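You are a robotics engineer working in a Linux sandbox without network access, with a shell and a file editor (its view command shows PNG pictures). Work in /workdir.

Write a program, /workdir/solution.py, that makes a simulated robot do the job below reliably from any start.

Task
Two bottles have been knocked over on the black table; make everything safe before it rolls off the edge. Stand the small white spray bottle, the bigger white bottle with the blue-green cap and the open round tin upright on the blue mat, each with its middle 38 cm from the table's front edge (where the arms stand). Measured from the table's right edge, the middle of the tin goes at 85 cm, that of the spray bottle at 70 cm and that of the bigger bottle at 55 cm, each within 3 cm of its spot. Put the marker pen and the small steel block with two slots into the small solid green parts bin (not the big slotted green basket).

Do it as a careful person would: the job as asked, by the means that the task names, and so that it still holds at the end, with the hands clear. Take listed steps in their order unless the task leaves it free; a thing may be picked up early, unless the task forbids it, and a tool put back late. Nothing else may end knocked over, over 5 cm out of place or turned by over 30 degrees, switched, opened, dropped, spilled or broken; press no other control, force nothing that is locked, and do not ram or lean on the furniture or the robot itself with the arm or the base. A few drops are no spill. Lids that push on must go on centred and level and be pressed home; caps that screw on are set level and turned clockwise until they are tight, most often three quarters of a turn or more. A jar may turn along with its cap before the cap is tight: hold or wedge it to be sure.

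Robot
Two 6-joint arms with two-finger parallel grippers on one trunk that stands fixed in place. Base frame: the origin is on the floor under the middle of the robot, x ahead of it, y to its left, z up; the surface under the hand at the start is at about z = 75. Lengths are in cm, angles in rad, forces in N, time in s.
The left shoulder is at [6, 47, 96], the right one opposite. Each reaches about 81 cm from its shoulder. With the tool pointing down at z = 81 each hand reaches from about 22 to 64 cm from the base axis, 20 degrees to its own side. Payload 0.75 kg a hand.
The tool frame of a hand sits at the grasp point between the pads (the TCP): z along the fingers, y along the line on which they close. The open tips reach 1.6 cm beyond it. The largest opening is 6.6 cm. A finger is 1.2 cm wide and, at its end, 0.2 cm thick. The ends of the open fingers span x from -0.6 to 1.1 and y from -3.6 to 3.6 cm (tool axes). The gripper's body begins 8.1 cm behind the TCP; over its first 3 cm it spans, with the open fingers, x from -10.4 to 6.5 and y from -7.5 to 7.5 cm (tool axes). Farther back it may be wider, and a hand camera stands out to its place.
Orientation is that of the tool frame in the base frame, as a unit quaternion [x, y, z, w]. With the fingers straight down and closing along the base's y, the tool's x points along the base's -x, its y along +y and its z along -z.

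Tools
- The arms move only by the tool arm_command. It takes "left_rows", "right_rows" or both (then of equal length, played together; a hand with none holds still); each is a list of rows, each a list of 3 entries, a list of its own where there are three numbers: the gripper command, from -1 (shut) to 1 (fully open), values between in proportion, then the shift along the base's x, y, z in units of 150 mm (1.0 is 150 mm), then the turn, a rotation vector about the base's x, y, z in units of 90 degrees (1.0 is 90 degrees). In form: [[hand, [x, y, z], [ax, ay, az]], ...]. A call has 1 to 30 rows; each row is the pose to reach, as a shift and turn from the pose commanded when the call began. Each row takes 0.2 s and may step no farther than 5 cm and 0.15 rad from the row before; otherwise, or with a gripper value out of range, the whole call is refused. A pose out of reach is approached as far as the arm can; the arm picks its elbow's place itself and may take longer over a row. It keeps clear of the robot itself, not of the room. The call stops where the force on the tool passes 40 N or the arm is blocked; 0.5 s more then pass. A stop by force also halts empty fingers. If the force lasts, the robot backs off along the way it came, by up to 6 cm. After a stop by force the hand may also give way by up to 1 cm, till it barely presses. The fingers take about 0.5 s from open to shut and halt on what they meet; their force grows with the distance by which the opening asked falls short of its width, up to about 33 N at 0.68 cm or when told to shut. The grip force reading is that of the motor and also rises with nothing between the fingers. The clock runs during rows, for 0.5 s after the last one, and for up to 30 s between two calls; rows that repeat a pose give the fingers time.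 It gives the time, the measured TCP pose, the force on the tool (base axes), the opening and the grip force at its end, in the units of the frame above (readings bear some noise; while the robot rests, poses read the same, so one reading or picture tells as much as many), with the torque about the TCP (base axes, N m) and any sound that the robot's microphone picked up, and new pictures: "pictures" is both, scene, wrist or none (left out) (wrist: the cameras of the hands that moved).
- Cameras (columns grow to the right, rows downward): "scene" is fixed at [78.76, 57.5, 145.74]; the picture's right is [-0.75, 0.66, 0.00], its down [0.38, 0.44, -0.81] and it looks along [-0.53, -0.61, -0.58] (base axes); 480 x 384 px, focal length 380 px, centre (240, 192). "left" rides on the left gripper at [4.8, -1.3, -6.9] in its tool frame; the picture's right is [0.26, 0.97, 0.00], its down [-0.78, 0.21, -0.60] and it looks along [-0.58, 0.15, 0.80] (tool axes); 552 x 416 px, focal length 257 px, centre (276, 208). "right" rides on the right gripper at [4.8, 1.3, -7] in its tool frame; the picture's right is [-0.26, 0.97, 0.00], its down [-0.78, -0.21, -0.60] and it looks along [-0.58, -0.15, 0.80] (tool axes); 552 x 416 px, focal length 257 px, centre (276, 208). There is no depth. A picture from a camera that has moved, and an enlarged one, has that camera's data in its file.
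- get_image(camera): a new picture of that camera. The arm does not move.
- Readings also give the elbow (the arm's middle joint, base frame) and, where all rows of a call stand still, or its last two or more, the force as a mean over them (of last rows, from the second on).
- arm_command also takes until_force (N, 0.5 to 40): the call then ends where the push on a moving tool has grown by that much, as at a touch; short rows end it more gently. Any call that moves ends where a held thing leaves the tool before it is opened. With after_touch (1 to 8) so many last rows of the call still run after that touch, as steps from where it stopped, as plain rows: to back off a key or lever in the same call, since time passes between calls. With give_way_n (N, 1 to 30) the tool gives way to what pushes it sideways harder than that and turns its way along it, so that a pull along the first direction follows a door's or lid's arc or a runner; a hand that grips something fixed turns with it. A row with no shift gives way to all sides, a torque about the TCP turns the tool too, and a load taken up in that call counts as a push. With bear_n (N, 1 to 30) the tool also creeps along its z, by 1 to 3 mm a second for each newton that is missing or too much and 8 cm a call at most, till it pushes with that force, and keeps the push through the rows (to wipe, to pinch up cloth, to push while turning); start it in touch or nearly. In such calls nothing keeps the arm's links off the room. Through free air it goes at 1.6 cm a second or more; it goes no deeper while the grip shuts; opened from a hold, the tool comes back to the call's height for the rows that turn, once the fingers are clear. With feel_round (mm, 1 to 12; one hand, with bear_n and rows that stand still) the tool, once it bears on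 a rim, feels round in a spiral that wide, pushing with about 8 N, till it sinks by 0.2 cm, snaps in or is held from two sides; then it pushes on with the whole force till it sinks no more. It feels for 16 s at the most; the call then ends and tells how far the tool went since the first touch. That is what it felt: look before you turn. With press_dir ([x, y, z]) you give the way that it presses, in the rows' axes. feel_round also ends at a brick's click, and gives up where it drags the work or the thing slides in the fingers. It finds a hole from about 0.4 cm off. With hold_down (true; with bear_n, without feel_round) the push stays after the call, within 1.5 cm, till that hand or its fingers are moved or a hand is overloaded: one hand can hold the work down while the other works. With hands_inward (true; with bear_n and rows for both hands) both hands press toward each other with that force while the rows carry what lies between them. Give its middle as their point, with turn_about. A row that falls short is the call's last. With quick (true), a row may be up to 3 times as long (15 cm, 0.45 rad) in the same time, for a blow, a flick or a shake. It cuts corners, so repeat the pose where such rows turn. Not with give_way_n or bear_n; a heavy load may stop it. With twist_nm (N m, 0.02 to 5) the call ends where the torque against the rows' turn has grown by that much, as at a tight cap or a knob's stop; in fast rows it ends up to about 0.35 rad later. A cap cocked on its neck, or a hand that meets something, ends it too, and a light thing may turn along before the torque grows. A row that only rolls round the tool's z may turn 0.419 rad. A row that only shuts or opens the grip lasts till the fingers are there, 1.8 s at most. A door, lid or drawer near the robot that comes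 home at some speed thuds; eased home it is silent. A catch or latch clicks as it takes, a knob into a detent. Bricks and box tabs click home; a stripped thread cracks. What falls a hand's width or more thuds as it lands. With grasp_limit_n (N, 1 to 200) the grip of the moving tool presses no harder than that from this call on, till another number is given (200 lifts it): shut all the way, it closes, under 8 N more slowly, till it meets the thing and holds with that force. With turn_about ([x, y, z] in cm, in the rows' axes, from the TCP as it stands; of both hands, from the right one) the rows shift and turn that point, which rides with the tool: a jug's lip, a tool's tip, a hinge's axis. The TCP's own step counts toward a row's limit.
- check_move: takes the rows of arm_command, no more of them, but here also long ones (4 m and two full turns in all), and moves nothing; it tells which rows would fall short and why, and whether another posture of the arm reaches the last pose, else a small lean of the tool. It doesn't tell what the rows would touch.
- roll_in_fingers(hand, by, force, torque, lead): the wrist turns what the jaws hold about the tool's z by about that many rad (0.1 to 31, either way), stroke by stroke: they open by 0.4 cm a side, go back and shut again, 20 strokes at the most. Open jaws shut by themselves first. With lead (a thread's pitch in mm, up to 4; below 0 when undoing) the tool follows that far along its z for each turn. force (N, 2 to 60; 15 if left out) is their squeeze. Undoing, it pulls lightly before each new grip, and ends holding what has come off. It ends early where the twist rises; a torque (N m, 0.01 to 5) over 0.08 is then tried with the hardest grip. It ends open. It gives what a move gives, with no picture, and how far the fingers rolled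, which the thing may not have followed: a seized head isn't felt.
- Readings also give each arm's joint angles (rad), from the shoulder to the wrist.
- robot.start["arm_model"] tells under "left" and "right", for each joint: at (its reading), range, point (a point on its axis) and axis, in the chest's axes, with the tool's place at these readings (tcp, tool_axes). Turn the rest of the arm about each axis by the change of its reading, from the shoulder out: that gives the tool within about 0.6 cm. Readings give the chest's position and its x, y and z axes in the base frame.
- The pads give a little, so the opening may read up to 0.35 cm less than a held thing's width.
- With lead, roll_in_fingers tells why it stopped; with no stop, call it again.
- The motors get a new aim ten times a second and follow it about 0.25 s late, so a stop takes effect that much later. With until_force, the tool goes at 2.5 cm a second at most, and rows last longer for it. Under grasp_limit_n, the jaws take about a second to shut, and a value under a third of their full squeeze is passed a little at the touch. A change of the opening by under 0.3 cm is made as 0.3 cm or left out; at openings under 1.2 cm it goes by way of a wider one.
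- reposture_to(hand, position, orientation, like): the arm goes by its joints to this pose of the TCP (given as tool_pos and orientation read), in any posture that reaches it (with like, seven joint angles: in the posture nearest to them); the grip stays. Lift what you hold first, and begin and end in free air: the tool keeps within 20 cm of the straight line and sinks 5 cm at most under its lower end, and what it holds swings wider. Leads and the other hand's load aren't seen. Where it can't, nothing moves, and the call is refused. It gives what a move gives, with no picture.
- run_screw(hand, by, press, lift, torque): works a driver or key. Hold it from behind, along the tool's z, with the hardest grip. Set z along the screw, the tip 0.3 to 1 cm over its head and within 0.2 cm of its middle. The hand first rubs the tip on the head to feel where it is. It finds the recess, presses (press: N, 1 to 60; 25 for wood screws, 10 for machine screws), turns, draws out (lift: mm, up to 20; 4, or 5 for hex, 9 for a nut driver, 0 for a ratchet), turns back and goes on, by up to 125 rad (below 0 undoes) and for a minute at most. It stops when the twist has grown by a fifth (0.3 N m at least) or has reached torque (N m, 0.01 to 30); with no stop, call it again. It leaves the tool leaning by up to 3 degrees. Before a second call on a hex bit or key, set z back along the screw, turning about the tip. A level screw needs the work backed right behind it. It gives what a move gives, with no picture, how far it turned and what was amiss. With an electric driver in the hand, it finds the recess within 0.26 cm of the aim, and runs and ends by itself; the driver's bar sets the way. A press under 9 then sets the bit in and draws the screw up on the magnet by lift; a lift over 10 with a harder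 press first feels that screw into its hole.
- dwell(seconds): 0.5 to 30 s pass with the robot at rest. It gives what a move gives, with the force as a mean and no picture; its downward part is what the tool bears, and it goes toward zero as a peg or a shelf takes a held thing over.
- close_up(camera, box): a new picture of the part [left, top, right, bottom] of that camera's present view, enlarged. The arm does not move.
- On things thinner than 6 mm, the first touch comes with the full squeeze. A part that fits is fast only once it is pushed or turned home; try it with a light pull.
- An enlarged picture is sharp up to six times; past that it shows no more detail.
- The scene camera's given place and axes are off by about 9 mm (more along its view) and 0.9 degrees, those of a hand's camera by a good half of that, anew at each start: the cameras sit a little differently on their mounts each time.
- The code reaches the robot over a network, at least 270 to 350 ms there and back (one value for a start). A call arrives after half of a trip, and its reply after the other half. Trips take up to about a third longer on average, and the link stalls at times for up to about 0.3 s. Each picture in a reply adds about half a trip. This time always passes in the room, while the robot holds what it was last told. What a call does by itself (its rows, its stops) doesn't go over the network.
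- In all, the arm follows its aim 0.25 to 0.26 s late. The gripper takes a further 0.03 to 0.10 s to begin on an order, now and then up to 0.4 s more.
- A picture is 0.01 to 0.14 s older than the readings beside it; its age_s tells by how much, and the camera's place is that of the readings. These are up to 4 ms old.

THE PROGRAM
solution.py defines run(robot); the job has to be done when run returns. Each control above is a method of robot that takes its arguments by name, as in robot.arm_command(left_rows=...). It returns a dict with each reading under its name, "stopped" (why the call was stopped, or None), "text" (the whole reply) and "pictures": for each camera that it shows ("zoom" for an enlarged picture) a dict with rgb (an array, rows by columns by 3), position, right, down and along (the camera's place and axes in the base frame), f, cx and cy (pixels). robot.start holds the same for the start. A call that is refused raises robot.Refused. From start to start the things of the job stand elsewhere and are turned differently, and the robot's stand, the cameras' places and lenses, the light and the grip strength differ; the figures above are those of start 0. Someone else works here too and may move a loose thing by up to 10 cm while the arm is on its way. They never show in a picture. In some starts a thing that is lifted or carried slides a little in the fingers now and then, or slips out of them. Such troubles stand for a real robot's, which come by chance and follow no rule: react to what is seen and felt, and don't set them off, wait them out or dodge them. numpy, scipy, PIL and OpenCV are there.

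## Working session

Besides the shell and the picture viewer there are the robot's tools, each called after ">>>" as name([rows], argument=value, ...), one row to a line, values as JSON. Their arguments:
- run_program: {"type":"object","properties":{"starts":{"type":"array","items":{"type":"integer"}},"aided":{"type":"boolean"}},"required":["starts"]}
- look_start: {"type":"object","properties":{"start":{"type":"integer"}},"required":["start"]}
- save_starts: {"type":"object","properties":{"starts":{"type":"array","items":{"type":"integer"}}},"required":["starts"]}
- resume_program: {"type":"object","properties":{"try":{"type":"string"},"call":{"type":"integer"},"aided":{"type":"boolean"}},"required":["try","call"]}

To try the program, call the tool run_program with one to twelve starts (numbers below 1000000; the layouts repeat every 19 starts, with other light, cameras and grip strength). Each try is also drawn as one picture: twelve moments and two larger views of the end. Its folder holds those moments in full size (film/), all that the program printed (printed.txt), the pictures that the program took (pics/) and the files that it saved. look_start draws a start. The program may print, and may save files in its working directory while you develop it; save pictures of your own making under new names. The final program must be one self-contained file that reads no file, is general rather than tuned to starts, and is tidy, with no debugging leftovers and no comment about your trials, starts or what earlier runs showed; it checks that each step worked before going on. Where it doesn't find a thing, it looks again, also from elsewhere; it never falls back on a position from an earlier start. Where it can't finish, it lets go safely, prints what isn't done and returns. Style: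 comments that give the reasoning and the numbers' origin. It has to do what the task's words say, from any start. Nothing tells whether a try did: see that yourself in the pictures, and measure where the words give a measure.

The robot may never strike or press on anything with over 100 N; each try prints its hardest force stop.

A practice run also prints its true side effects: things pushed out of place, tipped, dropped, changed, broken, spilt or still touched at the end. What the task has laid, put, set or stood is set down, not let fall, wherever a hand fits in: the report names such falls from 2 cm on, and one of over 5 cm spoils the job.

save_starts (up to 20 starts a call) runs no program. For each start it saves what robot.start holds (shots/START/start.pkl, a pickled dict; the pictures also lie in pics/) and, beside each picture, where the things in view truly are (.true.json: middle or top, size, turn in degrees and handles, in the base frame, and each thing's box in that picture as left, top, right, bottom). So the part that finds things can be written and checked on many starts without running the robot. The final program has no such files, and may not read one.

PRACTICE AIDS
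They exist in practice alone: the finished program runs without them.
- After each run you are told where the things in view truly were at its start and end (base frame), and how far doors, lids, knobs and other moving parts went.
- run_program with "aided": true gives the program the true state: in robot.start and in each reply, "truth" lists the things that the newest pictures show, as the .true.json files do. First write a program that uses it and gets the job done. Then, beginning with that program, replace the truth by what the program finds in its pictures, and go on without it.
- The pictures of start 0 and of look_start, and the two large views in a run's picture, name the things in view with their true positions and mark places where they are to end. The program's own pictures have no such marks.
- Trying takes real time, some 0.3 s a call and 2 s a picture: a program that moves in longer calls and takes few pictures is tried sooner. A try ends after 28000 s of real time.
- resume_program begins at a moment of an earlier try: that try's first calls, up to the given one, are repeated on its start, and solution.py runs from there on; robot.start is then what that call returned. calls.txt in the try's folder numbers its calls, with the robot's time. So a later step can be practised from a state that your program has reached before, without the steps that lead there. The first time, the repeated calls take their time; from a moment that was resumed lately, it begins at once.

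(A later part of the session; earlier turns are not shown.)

View /workdir/view/s.png

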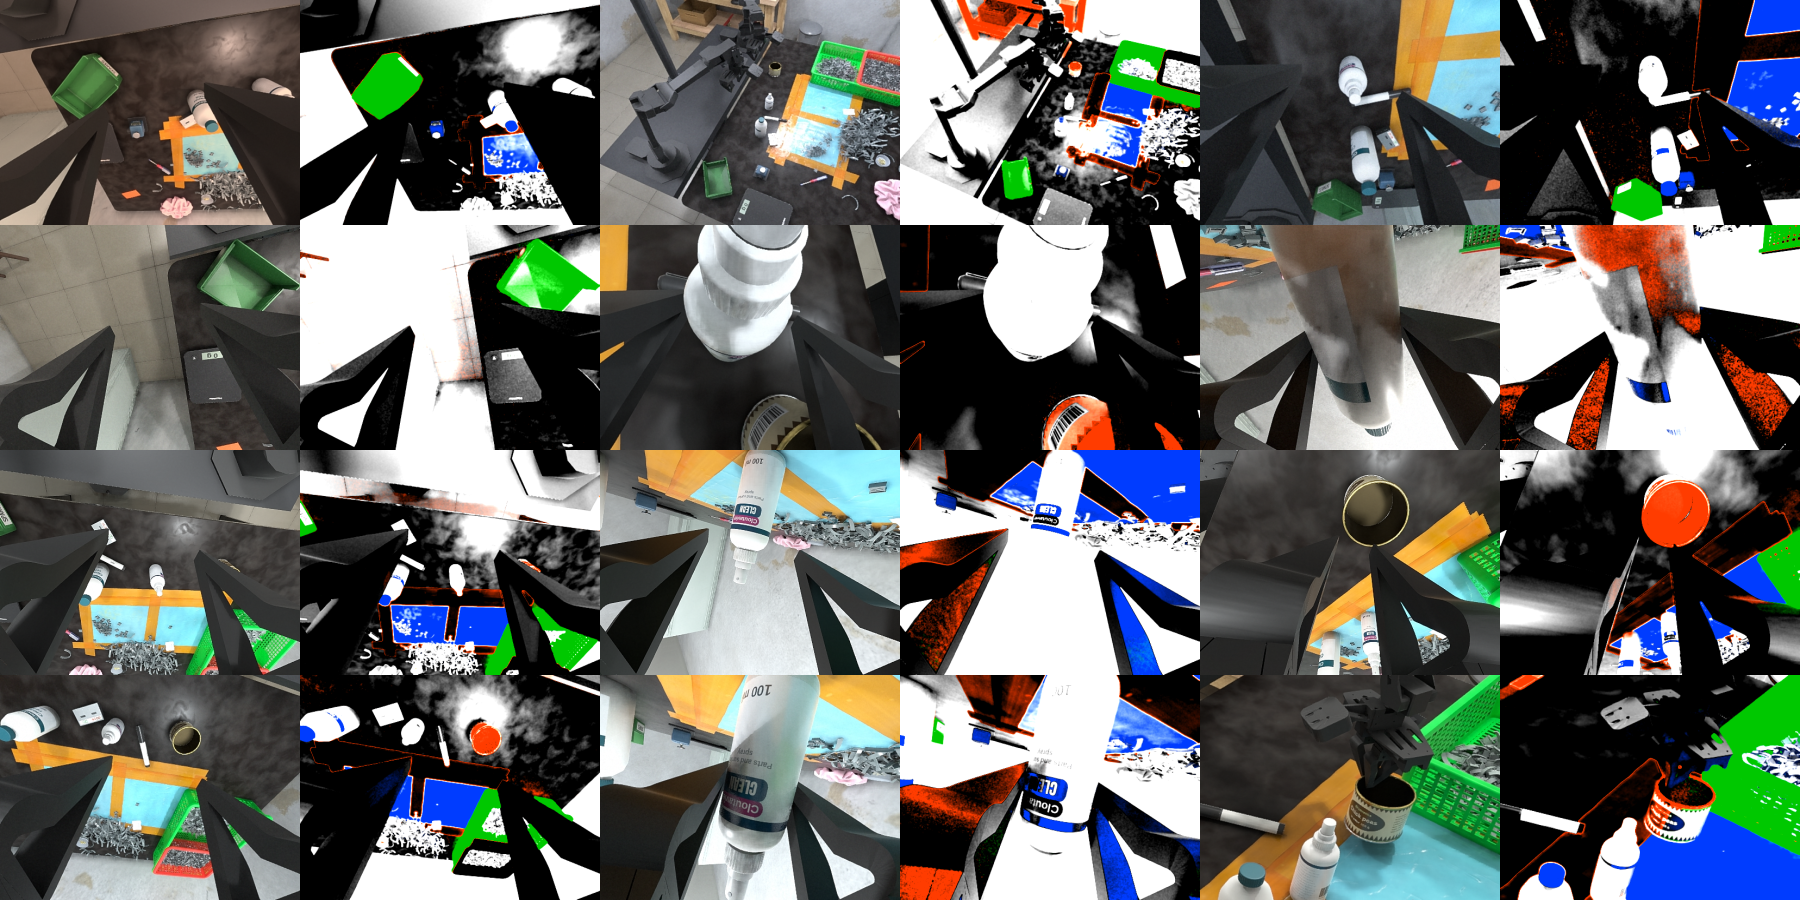

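```bash
cd /workdir && ls -la && ls src runs && wc -l src/*.py
```

```text
total 196
drwxr-xr-x  9 agent agent  4096 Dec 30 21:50 .
drwxr-xr-x 22 root  root   4096 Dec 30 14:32 ..
-rw-r--r--  1 agent agent   269 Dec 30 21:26 build.py
-rw-r--r--  1 agent agent  1723 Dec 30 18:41 dev.py
-rw-r--r--  1 agent agent  2413 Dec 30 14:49 dev_ba.py
-rw-r--r--  1 agent agent  2192 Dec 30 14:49 dev_ba2.py
-rw-r--r--  1 agent agent  4368 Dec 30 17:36 dev_cal.py
-rw-r--r--  1 agent agent  4697 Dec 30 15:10 dev_collect1.py
-rw-r--r--  1 agent agent   346 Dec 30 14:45 dev_common.py
-rw-r--r--  1 agent agent   990 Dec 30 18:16 dev_fing.py
-rw-r--r--  1 agent agent  1952 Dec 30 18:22 dev_fing2.py
-rw-r--r--  1 agent agent  1920 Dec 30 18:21 dev_geo.py
-rw-r--r--  1 agent agent  1038 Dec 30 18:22 dev_geo2.py
-rw-r--r--  1 agent agent  4004 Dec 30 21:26 dev_hooks.py
-rw-r--r--  1 agent agent  1122 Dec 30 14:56 dev_kin.py
-rw-r--r--  1 agent agent   284 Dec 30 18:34 dev_sheet.py
-rw-r--r--  1 agent agent  1335 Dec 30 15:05 dev_survey.py
drwxr-xr-x  2 agent agent  4096 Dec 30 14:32 pics
drwxr-xr-x 26 agent agent  4096 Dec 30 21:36 runs
drwxr-xr-x 41 agent agent  4096 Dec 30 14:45 shots
-rw-r--r--  1 agent agent 63956 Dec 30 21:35 solution.py
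drwxr-xr-x  2 agent agent  4096 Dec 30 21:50 src
drwxr-xr-x  2 agent agent  4096 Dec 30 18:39 src_old
drwxr-xr-x  3 agent agent  4096 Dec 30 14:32 start0
-rw-r--r--  1 agent agent   411 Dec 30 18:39 t1.py
-rw-r--r--  1 agent agent   592 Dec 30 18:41 t2.py
-rw-r--r--  1 agent agent  2406 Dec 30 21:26 t3.py
-rw-r--r--  1 agent agent   516 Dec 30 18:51 t4.py
-rw-r--r--  1 agent agent   835 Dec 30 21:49 t5.py
-rw-r--r--  1 agent agent   484 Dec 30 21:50 t6.py
drwxr-xr-x  2 agent agent  4096 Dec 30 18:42 view
runs:
002_start13
004_start0
005_start0
006_start2
006_start6
007_start10
007_start13
007_start14
007_start18
007_start3
007_start5
008_start4
009_start3
010_start19
010_start20
010_start21
010_start23
010_start24
010_start25
010_start28
010_start29
010_start31
010_start32
010_start37

src:
00_head.py
10_kin.py
15_body.py
20_view.py
30_cal.py
40_shapes.py
45_colour.py
50_arm.py
60_plan.py
70_eyes.py
80_job.py
   81 src/00_head.py
   92 src/10_kin.py
   50 src/15_body.py
   70 src/20_view.py
  167 src/30_cal.py
  148 src/40_shapes.py
   31 src/45_colour.py
  148 src/50_arm.py
  279 src/60_plan.py
   25 src/70_eyes.py
  141 src/80_job.py
 1232 total
```

```bash
cd /workdir && cat src/00_head.py src/10_kin.py src/15_body.py src/20_view.py
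```

```text
"""Stand two bottles and a tin on their spots and put a pen and a block into the parts bin.

The program first photographs the table from a ring of poses. The table's own texture ties the
pictures together, which calibrates both arms and all cameras. It then measures the table's edges,
fits a shape model of each thing to the pictures, and moves the things one by one: plan a grasp
that is free of collisions, look again from close by, grip, carry, set down by touch, and check.
Lengths are in cm, angles in rad and forces in N; places are in the robot's base frame.
"""
import functools
import itertools
from dataclasses import dataclass, field, replace

import cv2
import numpy as np
from scipy import ndimage
from scipy.spatial.transform import Rotation

TABLE_Z = 75.0  # from the robot's description; the calibration takes the table top as this plane
UP = np.array([0.0, 0.0, 1.0])
HANDS = ("left", "right")
MIRROR = {"right": 1.0, "left": -1.0}  # the left arm is the right one mirrored in y


class Mishap(Exception):
    """A step did not come out as planned."""


# ---------------------------------------------------------------------------------- geometry
def turn_z(angle):
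    """Rotation matrices about z, for one angle or an array of them."""
    c, s = np.cos(angle), np.sin(angle)
    out = np.zeros(np.shape(angle) + (3, 3))
    out[..., 0, 0], out[..., 0, 1], out[..., 1, 0], out[..., 1, 1], out[..., 2, 2] = c, -s, s, c, 1
    return out


def turn_y(angle):
    """Rotation matrices about y, for one angle or an array of them."""
    c, s = np.cos(angle), np.sin(angle)
    out = np.zeros(np.shape(angle) + (3, 3))
    out[..., 0, 0], out[..., 0, 2], out[..., 2, 0], out[..., 2, 2], out[..., 1, 1] = c, s, -s, c, 1
    return out


def frame(rotation, place):
    """4 x 4 poses from rotations and places (both may be arrays of them)."""
    place = np.asarray(place, float)
    out = np.zeros(np.broadcast_shapes(rotation.shape[:-2], place.shape[:-1]) + (4, 4))
    out[..., :3, :3], out[..., :3, 3], out[..., 3, 3] = rotation, place, 1
    return out


def nudge(six):
    """The pose that shifts by the first three numbers and turns by the last three."""
    return frame(cv2.Rodrigues(np.array(six[3:], float))[0], six[:3])


def shifted(pose, by):
    """Poses moved by a vector given in the base's axes."""
    return frame(pose[..., :3, :3], pose[..., :3, 3] + by)


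def carry(pose, points):
    """Points (n x 3) given in a pose's frame, in the outer frame; poses may be stacked."""
    return points @ np.swapaxes(pose[..., :3, :3], -1, -2) + pose[..., None, :3, 3]


def turn_between(start, end):
    """Rotation vector, in the base's axes, that leads from one pose's attitude to another's."""
    return Rotation.from_matrix(end[:3, :3] @ start[:3, :3].T).as_rotvec()


def tool_attitude(heading, tilt, roll=0.0):
    """Fingers down, leaned by `tilt` toward `heading`, then rolled about their own axis."""
    return turn_z(heading) @ turn_y(np.pi - np.asarray(tilt)) @ turn_z(roll)


def length(vectors):
    return np.linalg.norm(vectors, axis=-1)


# -------------------------------------------------------------------------------- kinematics
JOINTS = [0, 1, 3, 4, 5, 6]  # the third of the seven readings is a fixed dummy


class Kinematics:
    """One arm: waist, shoulder, elbow and a wrist whose three axes meet.

    The motors' readings are not the links' true angles. `errors` holds what the calibration
    finds: six zero offsets and, for each joint, how far it gives under the arm's own weight.
    """

    LEVERS = np.array([55.0, 55.0, 45.0, 20.0, 22.0, 11.0])  # about how far the hand goes for each rad

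    def __init__(self, start, hand):
        model = start["arm_model"][hand]
        _, shoulder, _, elbow, _, wrist, _ = np.array(model["point"])
        self.mirror = MIRROR[hand]
        self.shoulder = shoulder + start["chest position"]
        self.upper, self.fore = length(elbow - shoulder), length(wrist - elbow)
        self.hand = length(np.array(model["tcp"]) - wrist)
        # The upper arm is cranked: it leans forward by this much at a shoulder reading of zero.
        lean = np.arctan2((elbow - shoulder) @ turn_z(self.mirror * model["at"][0])[:, 0],
                          (elbow - shoulder)[2])
        self.crank = lean - model["at"][1]
        self.low, self.high = np.array(model["range"])[JOINTS].T
        self.errors = np.zeros(12)

    def chain(self, q):
        """Elbow, wrist and tool pose, and the six joint axes, for link angles q (..., 6)."""
        waist = turn_z(self.mirror * q[..., 0])
        elbow = self.shoulder + self.upper * (waist @ turn_y(q[..., 1] + self.crank))[..., 2]
        fore = waist @ turn_y(q[..., 1] + q[..., 2])
        wrist = elbow + self.fore * fore[..., 2]
        rolled = fore @ turn_z(self.mirror * q[..., 3])
        tool = rolled @ turn_y(q[..., 4]) @ turn_z(self.mirror * q[..., 5])
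        axes = (self.mirror * waist[..., 2], waist[..., 1], waist[..., 1],
                self.mirror * fore[..., 2], rolled[..., 1], self.mirror * tool[..., 2])
        return elbow, wrist, frame(tool, wrist + self.hand * tool[..., 2]), axes

    def tool(self, q):
        return self.chain(q)[2]

    def reach(self, q):
        """How far out from the shoulder the middle of the hand is."""
        _, wrist, tool, _ = self.chain(q)
        return length(((wrist + tool[..., :3, 3]) / 2 - self.shoulder)[..., :2])

    def slack(self, q):
        """True link angles less the motors' readings."""
        elbow, wrist, tool, axes = self.chain(q)
        # The hand's weight is taken to hang midway along it, a little toward its bracket.
        weight = (wrist + tool[..., :3, 3]) / 2 - tool[..., :3, 0]
        pivots = (self.shoulder, self.shoulder, elbow, wrist, wrist, wrist)
        levers = [np.sum(axis * np.cross(weight - pivot, -UP), -1)
                  for axis, pivot in zip(axes, pivots)]
        return self.errors[:6] + self.errors[6:] * np.stack(levers, -1)

    def true_tool(self, q):
        """Where the tool really is when the motors read q."""
        return self.tool(q + self.slack(q))

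    def solve(self, pose, flip=1.0):
        """Link angles (elbow up) for tool poses; `flip` is the sign of the wrist's bend.

        A pose beyond reach gives an arm stretched straight, which `room` then rejects.
        """
        reach = pose[..., :3, 3] - self.hand * pose[..., :3, 2] - self.shoulder
        cosine = (length(reach) ** 2 - self.upper ** 2 - self.fore ** 2) / (2 * self.upper * self.fore)
        bend = np.arccos(np.clip(cosine, -1, 1))
        waist = np.arctan2(reach[..., 1], reach[..., 0])
        lean = (np.arctan2(length(reach[..., :2]), reach[..., 2])
                - np.arctan2(self.fore * np.sin(bend), self.upper + self.fore * np.cos(bend)))
        w = np.swapaxes(turn_z(waist) @ turn_y(lean + bend), -1, -2) @ pose[..., :3, :3]
        return np.stack([self.mirror * waist, lean - self.crank, bend + self.crank,
                         self.mirror * np.arctan2(flip * w[..., 1, 2], flip * w[..., 0, 2]),
                         flip * np.arccos(np.clip(w[..., 2, 2], -1, 1)),
                         self.mirror * np.arctan2(flip * w[..., 2, 1], -flip * w[..., 2, 0])], -1)

    def motors(self, pose, flip=1.0):
        """The motor readings at which the tool truly has this pose."""
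        links = self.solve(pose, flip)
        return links - self.slack(links)

    def room(self, q):
        """Angle left to the nearest joint stop, stretched elbow or straight wrist.

        Near those two straight poses the robot's own path following stalls.
        """
        stops = np.minimum(q - self.low, self.high - q).min(-1)
        return np.minimum(stops, np.minimum(q[..., 2] - self.crank - 0.2, np.abs(q[..., 4]) - 0.2))


# --------------------------------------------------------------------------- the robot's body
# Sizes are from the robot's description and from scaled pictures of the gripper (tool frame).
OPEN = 6.6
FINGER_TIP = 1.56  # how far the tips reach beyond the TCP


def taper(first, second):
    """Corners (2 x 2 x 2) of the solid between two rectangles (x from, to, y from, to, z)."""
    return np.array([[[(end[i], end[2 + j], end[4]) for end in (first, second)]
                      for j in (0, 1)] for i in (0, 1)], float)


def cuboid(x, y, z):
    return taper((*x, *y, z[0]), (*x, *y, z[1]))


def skin(corners, spacing):
    """Points all over such a solid's faces, at most `spacing` apart."""
    counts = [int(np.ceil(length(np.diff(corners, axis=k)).max() / spacing)) + 1 for k in range(3)]
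    shares = np.stack(np.meshgrid(*[np.linspace(0, 1, n) for n in counts]), -1).reshape(-1, 3)
    shares = shares[((shares == 0) | (shares == 1)).any(1)]
    weights = np.stack([1 - shares, shares], -1)
    return np.einsum("ni,nj,nk,ijkc->nc", weights[:, 0], weights[:, 1], weights[:, 2], corners)


def fingers(gap):
    """Each finger as a wedge and the root that joins it to the rail."""
    inner = gap / 2
    tip = (-0.3, 1.0, inner, inner + 0.3, FINGER_TIP)
    root = (-2.4, 2.7, inner + 0.4, inner + 2.95)
    one = [taper(tip, (*root, -5.5)), taper((*root, -5.5), (*root, -7.6))]
    return one + [solid * [1, -1, 1] for solid in one]


PALM = [cuboid((-1.9, 2.4), (-7.6, 7.6), (-7.6, -10.4)),  # rail of the fingers
        cuboid((-11.3, -3.0), (-2.6, 2.6), (-9.8, -14.2)),  # bracket
        cuboid((-3.5, 6.7), (-2.6, 2.6), (-10.0, -13.5)),  # motor and camera holder
        cuboid((-3.8, 3.8), (-3.8, 3.8), (-13.5, -23.0)),  # wrist
        cuboid((4.4, 6.7), (-2.5, 2.5), (-7.3, -10.0))]  # camera
LINK_RADIUS = 4.0
PLATE = cuboid((-20.0, 17.6), (-60.8, 60.8), (78.3, 83.3))  # both arms stand on it


def link_points(start, end, radius=LINK_RADIUS):
    """Points whose hull covers an arm's link."""
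    around = np.array(list(itertools.product((-1, 0, 1), repeat=3)), float)
    around *= radius / np.maximum(length(around), 1)[:, None]
    return (np.linspace(start, end, 6)[:, None] + around).reshape(-1, 3)


# ----------------------------------------------------------------------------------- pictures
# Maps of the table cover all that the two hands can reach, and the table's ends beside that.
MAP_CORNER, MAP_SIZE = np.array([6.0, -100.0]), np.array([76, 200])


class View:
    """A picture with its camera's pose, as read and as calibrated, and the robot's state then."""

    def __init__(self, picture, camera, joints, gaps):
        self.rgb, self.camera, self.joints, self.gaps = picture["rgb"], camera, joints, gaps
        self.f, self.centre = picture["f"], np.array([picture["cx"], picture["cy"]]) - 0.5
        axes = np.array([picture["right"], picture["down"], picture["along"]]).T
        self.read = frame(Rotation.from_matrix(axes).as_matrix(), picture["position"])
        self.pose = self.read
        self.free = np.ones(self.rgb.shape[:2], np.uint8)  # zero where the robot hides the view

    def project(self, points, pose=None):
        """Pixels of points; those behind the camera land far outside the picture."""
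        pose = self.pose if pose is None else pose
        local = (points - pose[:3, 3]) @ pose[:3, :3]
        pixels = local[..., :2] / np.maximum(local[..., 2:], 0.1) * self.f + self.centre
        return np.where(local[..., 2:] > 0.1, np.clip(pixels, -9e3, 9e3), -9e3)

    def depth(self, points):
        return (points - self.pose[:3, 3]) @ self.pose[:3, 2]

    def on_table(self, pixels, pose=None):
        """Where the rays through these pixels meet the table top."""
        pose = self.pose if pose is None else pose
        rays = np.column_stack([(pixels - self.centre) / self.f, np.ones(len(pixels))]) @ pose[:3, :3].T
        return pose[:3, 3] + rays * ((TABLE_Z - pose[2, 3]) / rays[:, 2:])

    def cover(self, mask, points, border):
        """Clear the mask where the hull of these points shows, and `border` pixels around it."""
        points = points[self.depth(points) > 0.7]
        if len(points) > 2:
            hull = cv2.convexHull(self.project(points).round().astype(np.int32))
            cv2.fillConvexPoly(mask, hull, 0)
            cv2.polylines(mask, [hull], True, 0, 2 * border + 1)

    def flatten(self, image, scale, height=0.0):
        """An image of this view laid onto the map, `height` above the table; `scale` cells a cm."""
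        lens = np.array([[self.f, 0, self.centre[0]], [0, self.f, self.centre[1]], [0, 0, 1]])
        corner = np.array([*MAP_CORNER, TABLE_Z + height]) - self.pose[:3, 3]
        warp = lens @ self.pose[:3, :3].T @ np.column_stack([[0, 1 / scale, 0], [1 / scale, 0, 0], corner])
        rows, columns = MAP_SIZE * scale
        flat = cv2.warpPerspective(image, warp, (columns, rows), flags=cv2.INTER_LINEAR | cv2.WARP_INVERSE_MAP)
        flat[warp[2, 0] * np.arange(columns) + warp[2, 1] * np.arange(rows)[:, None] + warp[2, 2] < 1] = 0
        return flat


def sample(image, pixels):
    """Interpolated values of an image at pixels (..., 2); zero outside it."""
    flat = pixels.reshape(-1, 2).astype(np.float32)
    count = len(flat)
    flat = np.concatenate([flat, np.zeros((512 - count % 512, 2), np.float32)]).reshape(-1, 512, 2)
    values = cv2.remap(image, flat, None, cv2.INTER_LINEAR)
    return values.reshape((-1,) + image.shape[2:])[:count].reshape(pixels.shape[:-1] + image.shape[2:])


def map_places(scale):
    """The x and y of every cell of the map."""
    return np.moveaxis(np.indices(MAP_SIZE * scale), 0, -1) / scale + MAP_CORNER


def log_grey(view):
    """The logarithm brings out the black top's faint mottling as strongly as the tape's."""
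    return np.log(cv2.GaussianBlur(view.rgb.mean(2).astype(np.float32), (0, 0), 0.7) + 12)
```

```bash
cd /workdir && cat src/30_cal.py src/40_shapes.py src/45_colour.py
```

```text
# -------------------------------------------------------------------------------- calibration
def table_features(view, scale=5):
    """SIFT features of the picture laid flat on the table: their pixels and descriptors."""
    flat = np.clip((view.flatten(log_grey(view), scale) - 3.0) * 98, 0, 255).astype(np.uint8)
    away = np.hypot(length(map_places(scale) - view.pose[:2, 3]), view.pose[2, 3] - TABLE_Z)
    free = (view.flatten(view.free * 255, scale) > 250) & (away < 0.3 * view.f)  # a pixel under 3 mm
    free = cv2.erode(free.astype(np.uint8), np.ones((9, 9)))
    sift = cv2.SIFT_create(contrastThreshold=0.006)
    points = sorted({p.pt: p for p in sift.detect(flat, free)}.values(), key=lambda p: -p.response)[:1000]
    if len(points) < 20:
        return None
    for point in points:
        point.angle = 0  # all flattened pictures share the base's axes
    points, descriptors = sift.compute(flat, points)
    spots = np.array([[*(MAP_CORNER + np.array(p.pt[::-1]) / scale), TABLE_Z] for p in points])
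    return view.project(spots), descriptors / length(descriptors)[:, None]


def match(views, features, reach):
    """Pixels in two views that show the same spots of the table, at most `reach` apart as now placed."""
    if None in features or views[0].camera == views[1].camera == "scene":
        return None
    (pixels_a, codes_a), (pixels_b, codes_b) = features
    spots_a, spots_b = views[0].on_table(pixels_a)[:, :2], views[1].on_table(pixels_b)[:, :2]
    apart = (spots_a ** 2).sum(1)[:, None] + (spots_b ** 2).sum(1) - 2 * spots_a @ spots_b.T
    likeness = np.where(apart < reach ** 2, codes_a @ codes_b.T, 0)
    best = likeness.argmax(1)
    rows = np.arange(len(best))
    rows = rows[(likeness.argmax(0)[best] == rows) & (likeness[rows, best] > 0.88)]
    if len(rows) < 12:
        return None
    _, agree = cv2.findHomography(spots_a[rows], spots_b[best[rows]], cv2.RANSAC, 0.25)
    if agree is None or agree.sum() < 12:
        return None
    rows = rows[agree[:, 0] > 0]
    rows = rows[::len(rows) // 60 + 1]
    return pixels_a[rows], pixels_b[best[rows]]


def mismatch(views, poses, pixels):
    """How far matched pixels lie from the picture of their common spot on the table."""
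    spots = sum(view.on_table(seen, pose) for view, pose, seen in zip(views, poses, pixels)) / 2
    return np.hstack([view.project(spots, pose) - seen for view, pose, seen in zip(views, poses, pixels)])


class Calibration:
    """Finds the errors of arms and cameras that make all pictures of the table top agree.

    `values` holds, for each arm, the twelve errors of its joints and its camera's shift and turn
    on the mount, then the scene camera's shift and turn.
    """

    # Expected sizes of these errors, from the robot's description.
    SPREAD = np.array(2 * ([0.03] * 6 + [1e-9, 3e-4, 5e-4, 1e-3, 1e-3, 1e-9] + [0.35] * 3 + [0.006] * 3)
                      + [0.6, 0.6, 0.9] + [0.012] * 3)
    FIRST = {"left": 0, "right": 18}
    # Edges of an open finger as its hand's camera sees them (tool frame).
    FINGER_EDGES = np.array([[1.45, 4.72, -1.5], [0.85, 3.3, 1.56], [-0.17, 3.29, 1.56], [-1.72, 3.7, -3.0]])

    def __init__(self, start):
        self.arms = {hand: Kinematics(start, hand) for hand in HANDS}
        self.values = np.zeros(42)

    def poses(self, views, values):
        """The cameras' true poses under these errors."""
        poses = np.array([view.read for view in views])
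        cameras = np.array([view.camera for view in views])
        for hand, first in self.FIRST.items():
            arm, own = self.arms[hand], cameras == hand
            arm.errors = values[first:first + 12]
            q = np.array([view.joints[hand] for view in views])[own]
            poses[own] = (arm.true_tool(q) @ np.linalg.inv(arm.tool(q)) @ poses[own]
                          @ nudge(values[first + 12:first + 18]))
        poses[cameras == "scene"] = poses[cameras == "scene"] @ nudge(values[36:])
        return poses

    def place(self, view, border=6):
        """Give a view its true pose and mask the robot out of it."""
        view.pose = self.poses([view], self.values)[0]
        view.free[:] = 1
        view.cover(view.free, skin(PLATE, 8), 2)
        for hand, arm in self.arms.items():
            q = view.joints[hand]
            elbow, wrist, tool, _ = arm.chain(q + arm.slack(q))
            solids = fingers(view.gaps[hand]) + (PALM[:2] if hand == view.camera else PALM)
            for solid in solids:
                view.cover(view.free, carry(tool, skin(solid, 2)), border)
            view.cover(view.free, link_points(arm.shoulder - 9 * UP, arm.shoulder, 7.0), 2)
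            view.cover(view.free, link_points(arm.shoulder, elbow), 2)
            view.cover(view.free, link_points(elbow, wrist), 2)

    def fit(self, views):
        """Calibrate from these views; tells whether each hand's pictures were tied in."""
        centre, spread = np.zeros(42), self.SPREAD.copy()
        # First round: as read, two pictures may disagree by 12 cm and the fingers by 25 pixels.
        for reach, border, miss in ((12, 25, 30), (1.5, 6, 2)):
            for view in views:
                self.place(view, border)
            features = [table_features(view) for view in views]
            pairs = {(a, b): match((views[a], views[b]), (features[a], features[b]), reach)
                     for a, b in itertools.combinations(range(len(views)), 2)}
            pairs = {pair: pixels for pair, pixels in pairs.items() if pixels}
            poses = self._adjust(views, pairs, centre, spread, miss)
            for hand, first in self.FIRST.items():
                mount = slice(first + 12, first + 15)
                centre[mount], spread[mount] = self._mount_shift(views, hand), 0.05
        for view, pose in zip(views, poses):
            self.place(view)
            view.pose = pose
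        tied = [views[index].camera for index in set(itertools.chain(*pairs))]
        return all(tied.count(hand) >= 4 for hand in HANDS)

    def _mount_shift(self, views, hand):
        """The camera's shift on its mount, from where the fingers show in the mean picture.

        This matters most for grasping, as things are then measured against the fingers.
        """
        own = [view for view in views if view.camera == hand]
        view, first = own[0], self.FIRST[hand]
        mean = np.mean([log_grey(each) for each in own], 0)
        mount = np.linalg.inv(self.arms[hand].tool(view.joints[hand])) @ view.read
        turn = nudge([0, 0, 0, *self.values[first + 15:first + 18]])
        corners = np.array([self.FINGER_EDGES, self.FINGER_EDGES[::-1] * [1, -1, 1]])
        points = np.linspace(corners[:, :-1], corners[:, 1:], 16)[1:-1]
        along = np.diff(view.project(corners, mount), axis=1)
        outward = along[..., ::-1] * [-1, 1] / length(along)[..., None]
        best = np.zeros(3)
        for step, blur in ((0.35, 6.0), (0.12, 2.0), (0.04, 0.8)):
            image = cv2.GaussianBlur(mean, (0, 0), blur)
            shifts = best + step * np.array(list(itertools.product(range(-4, 5), repeat=3)))
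            pixels = view.project(points - (shifts @ mount[:3, :3].T)[:, None, None, None], mount @ turn)
            light, dark = (sample(image, pixels + side * blur * outward) for side in (1, -1))
            contrast = np.clip(light - dark, -0.3, 0.3) * (light > 2.5) * (dark > 2.5)
            best = shifts[contrast.sum((1, 2, 3)).argmax()]
        return best

    def _adjust(self, views, pairs, centre, spread, miss):
        """Robust Gauss-Newton over the shared errors and a little play for each hand picture."""
        count, tiny = len(views), 1e-5
        play = [[1e-3] * 3 + [1e-5] * 3 if view.camera == "scene" else [0.1] * 3 + [0.003] * 3 for view in views]
        spread, centre = np.concatenate([spread, *play]), np.concatenate([centre, np.zeros(6 * count)])
        state = np.concatenate([self.values, np.zeros(6 * count)])
        probes = [nudge(six) for six in tiny * np.eye(6)]
        for round_ in range(8 if miss > 2 else 5):
            base = self.poses(views, state[:42])
            poses = base @ [nudge(six) for six in state[42:].reshape(-1, 6)]
            # How each unknown shifts and turns each camera.
            moves = [np.linalg.inv(base) @ self.poses(views, state[:42] + probe) for probe in tiny * np.eye(42)]
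            effect = np.array(moves)[..., [0, 1, 2, 2, 0, 1], [3, 3, 3, 1, 2, 0]].reshape(42, -1).T / tiny
            effect = np.hstack([effect, np.eye(6 * count)])
            normal, slope = np.zeros((6 * count, 6 * count)), np.zeros(6 * count)
            scale = max(0.5, miss / 2 ** round_)  # pixels; wider misses count less and less
            for (a, b), pixels in pairs.items():
                both = (views[a], views[b])
                error = mismatch(both, (poses[a], poses[b]), pixels)
                tried = [(poses[a] @ p, poses[b]) for p in probes] + [(poses[a], poses[b] @ p) for p in probes]
                change = np.stack([mismatch(both, each, pixels) - error for each in tried], -1) / tiny
                weight = 1 / (1 + (length(error) / scale) ** 2) / max(scale, 1) ** 2
                index = np.r_[6 * a:6 * a + 6, 6 * b:6 * b + 6]
                normal[np.ix_(index, index)] += np.einsum("nij,nik,n->jk", change, change, weight)
                slope[index] += np.einsum("nij,ni,n->j", change, error, weight)
            state = state - np.linalg.solve(effect.T @ normal @ effect + np.diag(spread ** -2),
                                            effect.T @ slope + (state - centre) / spread ** 2)
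        self.values = state[:42]
        return self.poses(views, self.values) @ [nudge(six) for six in state[42:].reshape(-1, 6)]


# ---------------------------------------------------------------------------------- the things
@dataclass
class Solid:
    """A box, or a cylinder about its z, for keeping clear of."""
    pose: np.ndarray
    half: np.ndarray
    round: bool = False

    def moved(self, pose):
        return Solid(pose @ self.pose, self.half, self.round)

    def distance(self, points):
        """Distance of points from the surface; negative inside."""
        x, y, z = np.moveaxis(np.abs((points - self.pose[:3, 3]) @ self.pose[:3, :3]), -1, 0)
        beyond = [np.hypot(x, y) - self.half[0]] if self.round else [x - self.half[0], y - self.half[1]]
        beyond.append(z - self.half[2])
        outside = np.sqrt(sum(np.maximum(each, 0) ** 2 for each in beyond))
        return outside + np.minimum(np.maximum.reduce(beyond), 0)

    def points(self, spacing=1.2):
        points = skin(cuboid(*np.column_stack([-self.half, self.half])), spacing)
        if self.round:
            points[:, :2] *= (self.half[0] / np.maximum(length(points[:, :2]), self.half[0]))[:, None]
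        return carry(self.pose, points)


def solid_around(points, round_=False):
    low, high = points.reshape(-1, 3).min(0), points.reshape(-1, 3).max(0)
    return Solid(frame(np.eye(3), (low + high) / 2), (high - low) / 2, round_)


@dataclass
class Part:
    """A convex piece of a thing and how it looks."""
    points: np.ndarray
    colour: str
    round: bool = False


def turned(colour, *profile):
    """A part that is round about z, from (radius, height) pairs."""
    spokes = turn_z(np.linspace(0, 2 * np.pi, 32, endpoint=False))[:, :, 0]
    return Part(np.concatenate([radius * spokes + height * UP for radius, height in profile]), colour, True)


def square(colour, x, y, z):
    return Part(cuboid(x, y, z).reshape(-1, 3), colour)


def holds(tilts, heights, beyonds, cost, sides=(0.0,)):
    """Ways to hold a thing: the tool's poses in its frame, and how unwelcome each is.

    The fingers close along the thing's y. `tilt` is the angle, in degrees, between them and its
    axis, and the point aimed at lies `beyond` the TCP, so that the tips can stay off the table.
    """
    poses, costs = [], []
    for tilt, height, beyond, side, roll in itertools.product(tilts, heights, beyonds, sides, (0, np.pi)):
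        attitude = tool_attitude(0.0, np.radians(tilt), roll)
        poses.append(frame(attitude, [0, side, height] - beyond * attitude[:, 2]))
        costs.append(cost(tilt, height, beyond))
    return np.array(poses), np.array(costs)


@dataclass(eq=False)
class Shape:
    """What a thing is like. Its frame is at its middle, with z along its axis or upward."""
    name: str
    parts: list
    stances: tuple  # how it can rest on the table
    width: float = 0.0  # between the fingers
    grasps: tuple = None
    marks: list = field(default_factory=list)  # flat patches that only serve to recognise it

    def __post_init__(self):
        self.round = self.parts[0].round
        self.height = max(part.points[:, 2].max() for part in self.parts)
        self.radius = self.parts[0].points[:, 0].max()
        for part in self.parts + self.marks:
            part.points = part.points - self.height / 2 * UP
        if self.grasps:
            self.grasps = shifted(self.grasps[0], -self.height / 2 * UP), self.grasps[1]
        self.solids = [solid_around(part.points, part.round) for part in self.parts]
        self.points = np.concatenate([solid.points() for solid in self.solids])

    def resting(self, stance, x, y, yaw=0.0):
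        """Its pose on the table; lying, its top points toward `yaw` and its x points down."""
        if stance == "lying":
            return frame(turn_z(yaw) @ turn_y(np.pi / 2), [x, y, TABLE_Z + self.radius])
        return frame(turn_z(yaw), [x, y, TABLE_Z + self.height / 2])


# The sizes below were measured on scaled pictures of the things.
SPRAY = Shape(
    "spray bottle",
    [turned("white", (2.22, 0), (2.22, 8.5), (1.9, 9.4), (1.3, 10.0)),
     turned("white", (1.3, 10.0), (1.3, 11.3)),
     turned("white", (0.9, 11.3), (0.9, 12.1), (0.72, 13.8))],
    ("upright", "lying"), width=4.44,
    grasps=holds(range(20, 131, 10), (5.0, 6.3, 7.6), (0.0, 0.6),
                 lambda tilt, height, beyond: 0.2 * abs(height - 6) + 0.5 * beyond + 0.03 * max(40 - tilt, 0)))
REFILL = Shape(
    "bigger bottle",
    [turned("white", (2.9, 0), (2.9, 11.7), (2.6, 13.0), (2.0, 13.7), (1.15, 14.5)),
     turned("teal", (1.37, 14.75), (1.37, 16.2))],
    ("upright", "lying"), width=5.8,
    grasps=holds(range(20, 131, 10), (7.5, 9.0, 10.5), (0.0,),
                 lambda tilt, height, beyond: 0.2 * abs(height - 8.5) + 0.03 * max(40 - tilt, 0)))
# The tin is wider than the hand opens, so it is pinched by its wall, one finger inside.
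TIN = Shape(
    "tin", [turned("cream", (3.65, 0), (3.65, 6.6))], ("upright", "lying"), width=0.3,
    grasps=holds(range(0, 51, 10), (6.0,), (0.0,), lambda tilt, height, beyond: (tilt / 25) ** 2, (-3.5, 3.5)))
PEN = Shape(
    "marker pen",
    [turned("white", (0.85, 0.9), (0.85, 8.6)),
     turned("black", (0.9, 8.6), (0.9, 13.5)),
     turned("black", (0.75, 0), (0.75, 0.9))],
    ("lying",), width=1.7,
    grasps=holds(range(70, 111, 10), (3.5, 5.0, 6.5, 8.0, 9.5), (0.9, 1.05),
                 lambda tilt, height, beyond: 0.25 * abs(height - 6.5) + 6 * (beyond - 0.9) + 0.04 * abs(tilt - 90)))
# The block is heavy, so it is held at its middle only.
BLOCK = Shape(
    "steel block", [square("black", (-3.5, 3.5), (-2, 2), (0, 2))], ("upright",), width=4.0,
    grasps=holds(range(0, 31, 10), (1.0,), (0.85, 1.15), lambda tilt, height, beyond: 0.04 * tilt + beyond - 0.85))
# The bin has a low front wall between two posts, and a ledge along the top of its back wall.
BIN_FLOOR = 0.4
BIN = Shape(
    "parts bin",
    [square("green", (-5.5, -5.05), (-8.5, 8.5), (0, 7.5)), square("green", (5.05, 5.5), (-8.5, 8.5), (0, 7.5)),
     square("green", (-5.5, 5.5), (8.1, 8.5), (0, 7.5)), square("green", (-5.5, 5.5), (7.3, 8.5), (6.9, 7.5)),
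     square("green", (-5.5, 5.5), (-8.5, -8.1), (0, 4.3)),
     square("green", (-5.5, -4.0), (-8.5, -8.1), (0, 7.5)), square("green", (4.0, 5.5), (-8.5, -8.1), (0, 7.5))],
    ("upright",), marks=[square("green", (-5.4, 5.4), (-8.4, 8.4), (0, BIN_FLOOR))])


@dataclass(eq=False)
class Thing:
    shape: Shape
    pose: np.ndarray = None  # None while it is not known
    spot: np.ndarray = None  # where it is to stand; None if it goes into the bin
    placed: bool = False

    def solids(self):
        return [solid.moved(self.pose) for solid in self.shape.solids]

    def stance(self):
        return "upright" if self.pose[2, 2] > 0.7 else "lying"


# ------------------------------------------------------------------------------------ colours
def ramp(value, zero, one):
    return np.clip((value - zero) / (one - zero), 0, 1)


def colour_maps(rgb):
    """For each colour an image of two layers: a tone that steps down at its edges, and its likeness.

    All is reckoned in logarithms, where light and exposure only add a constant.
    """
    logs = np.log(cv2.GaussianBlur(rgb.astype(np.float32), (0, 0), 0.7) + 12)
    # Table, plate and fingers are dark and grey and fill much of any picture: they give the cast.
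    few = logs[::4, ::4].reshape(-1, 3)
    few = few[(few.max(1) < np.quantile(few.max(1), 0.4)) & (np.ptp(few, axis=1) < 0.4)]
    cast = np.median(few - few.mean(1, keepdims=True), axis=0) if len(few) else 0
    # Where the sensor is saturated, it shows no cast.
    red, green, blue = np.moveaxis(logs - cast * ramp(logs.min(2, keepdims=True), 5.55, 5.3), 2, 0)
    least, most = np.minimum(np.minimum(red, green), blue), np.maximum(np.maximum(red, green), blue)
    greenness, tealness = green - np.maximum(red, blue), np.minimum(green, blue) - red
    yellowness = np.minimum(red, green) - blue
    maps = {
        "white": (least - 1.5 * (most - least), ramp(least, 4.2, 4.7) * ramp(most - least, 0.36, 0.2)),
        "black": (-most, ramp(most, 5.1, 4.7)),
        "teal": (2 * tealness, ramp(tealness, 0.1, 0.3) * ramp(green - blue, 0.25, 0.1)),
        "green": (3 * greenness, ramp(greenness, 0.06, 0.2)),
        "cream": (2 * yellowness + most / 2, ramp(yellowness, 0.06, 0.16) * ramp(red - green, 0.3, 0.18)
                  * ramp(green - red, 0.25, 0.12)),
    }
    return {colour: np.dstack(layers).astype(np.float32) for colour, layers in maps.items()}
```

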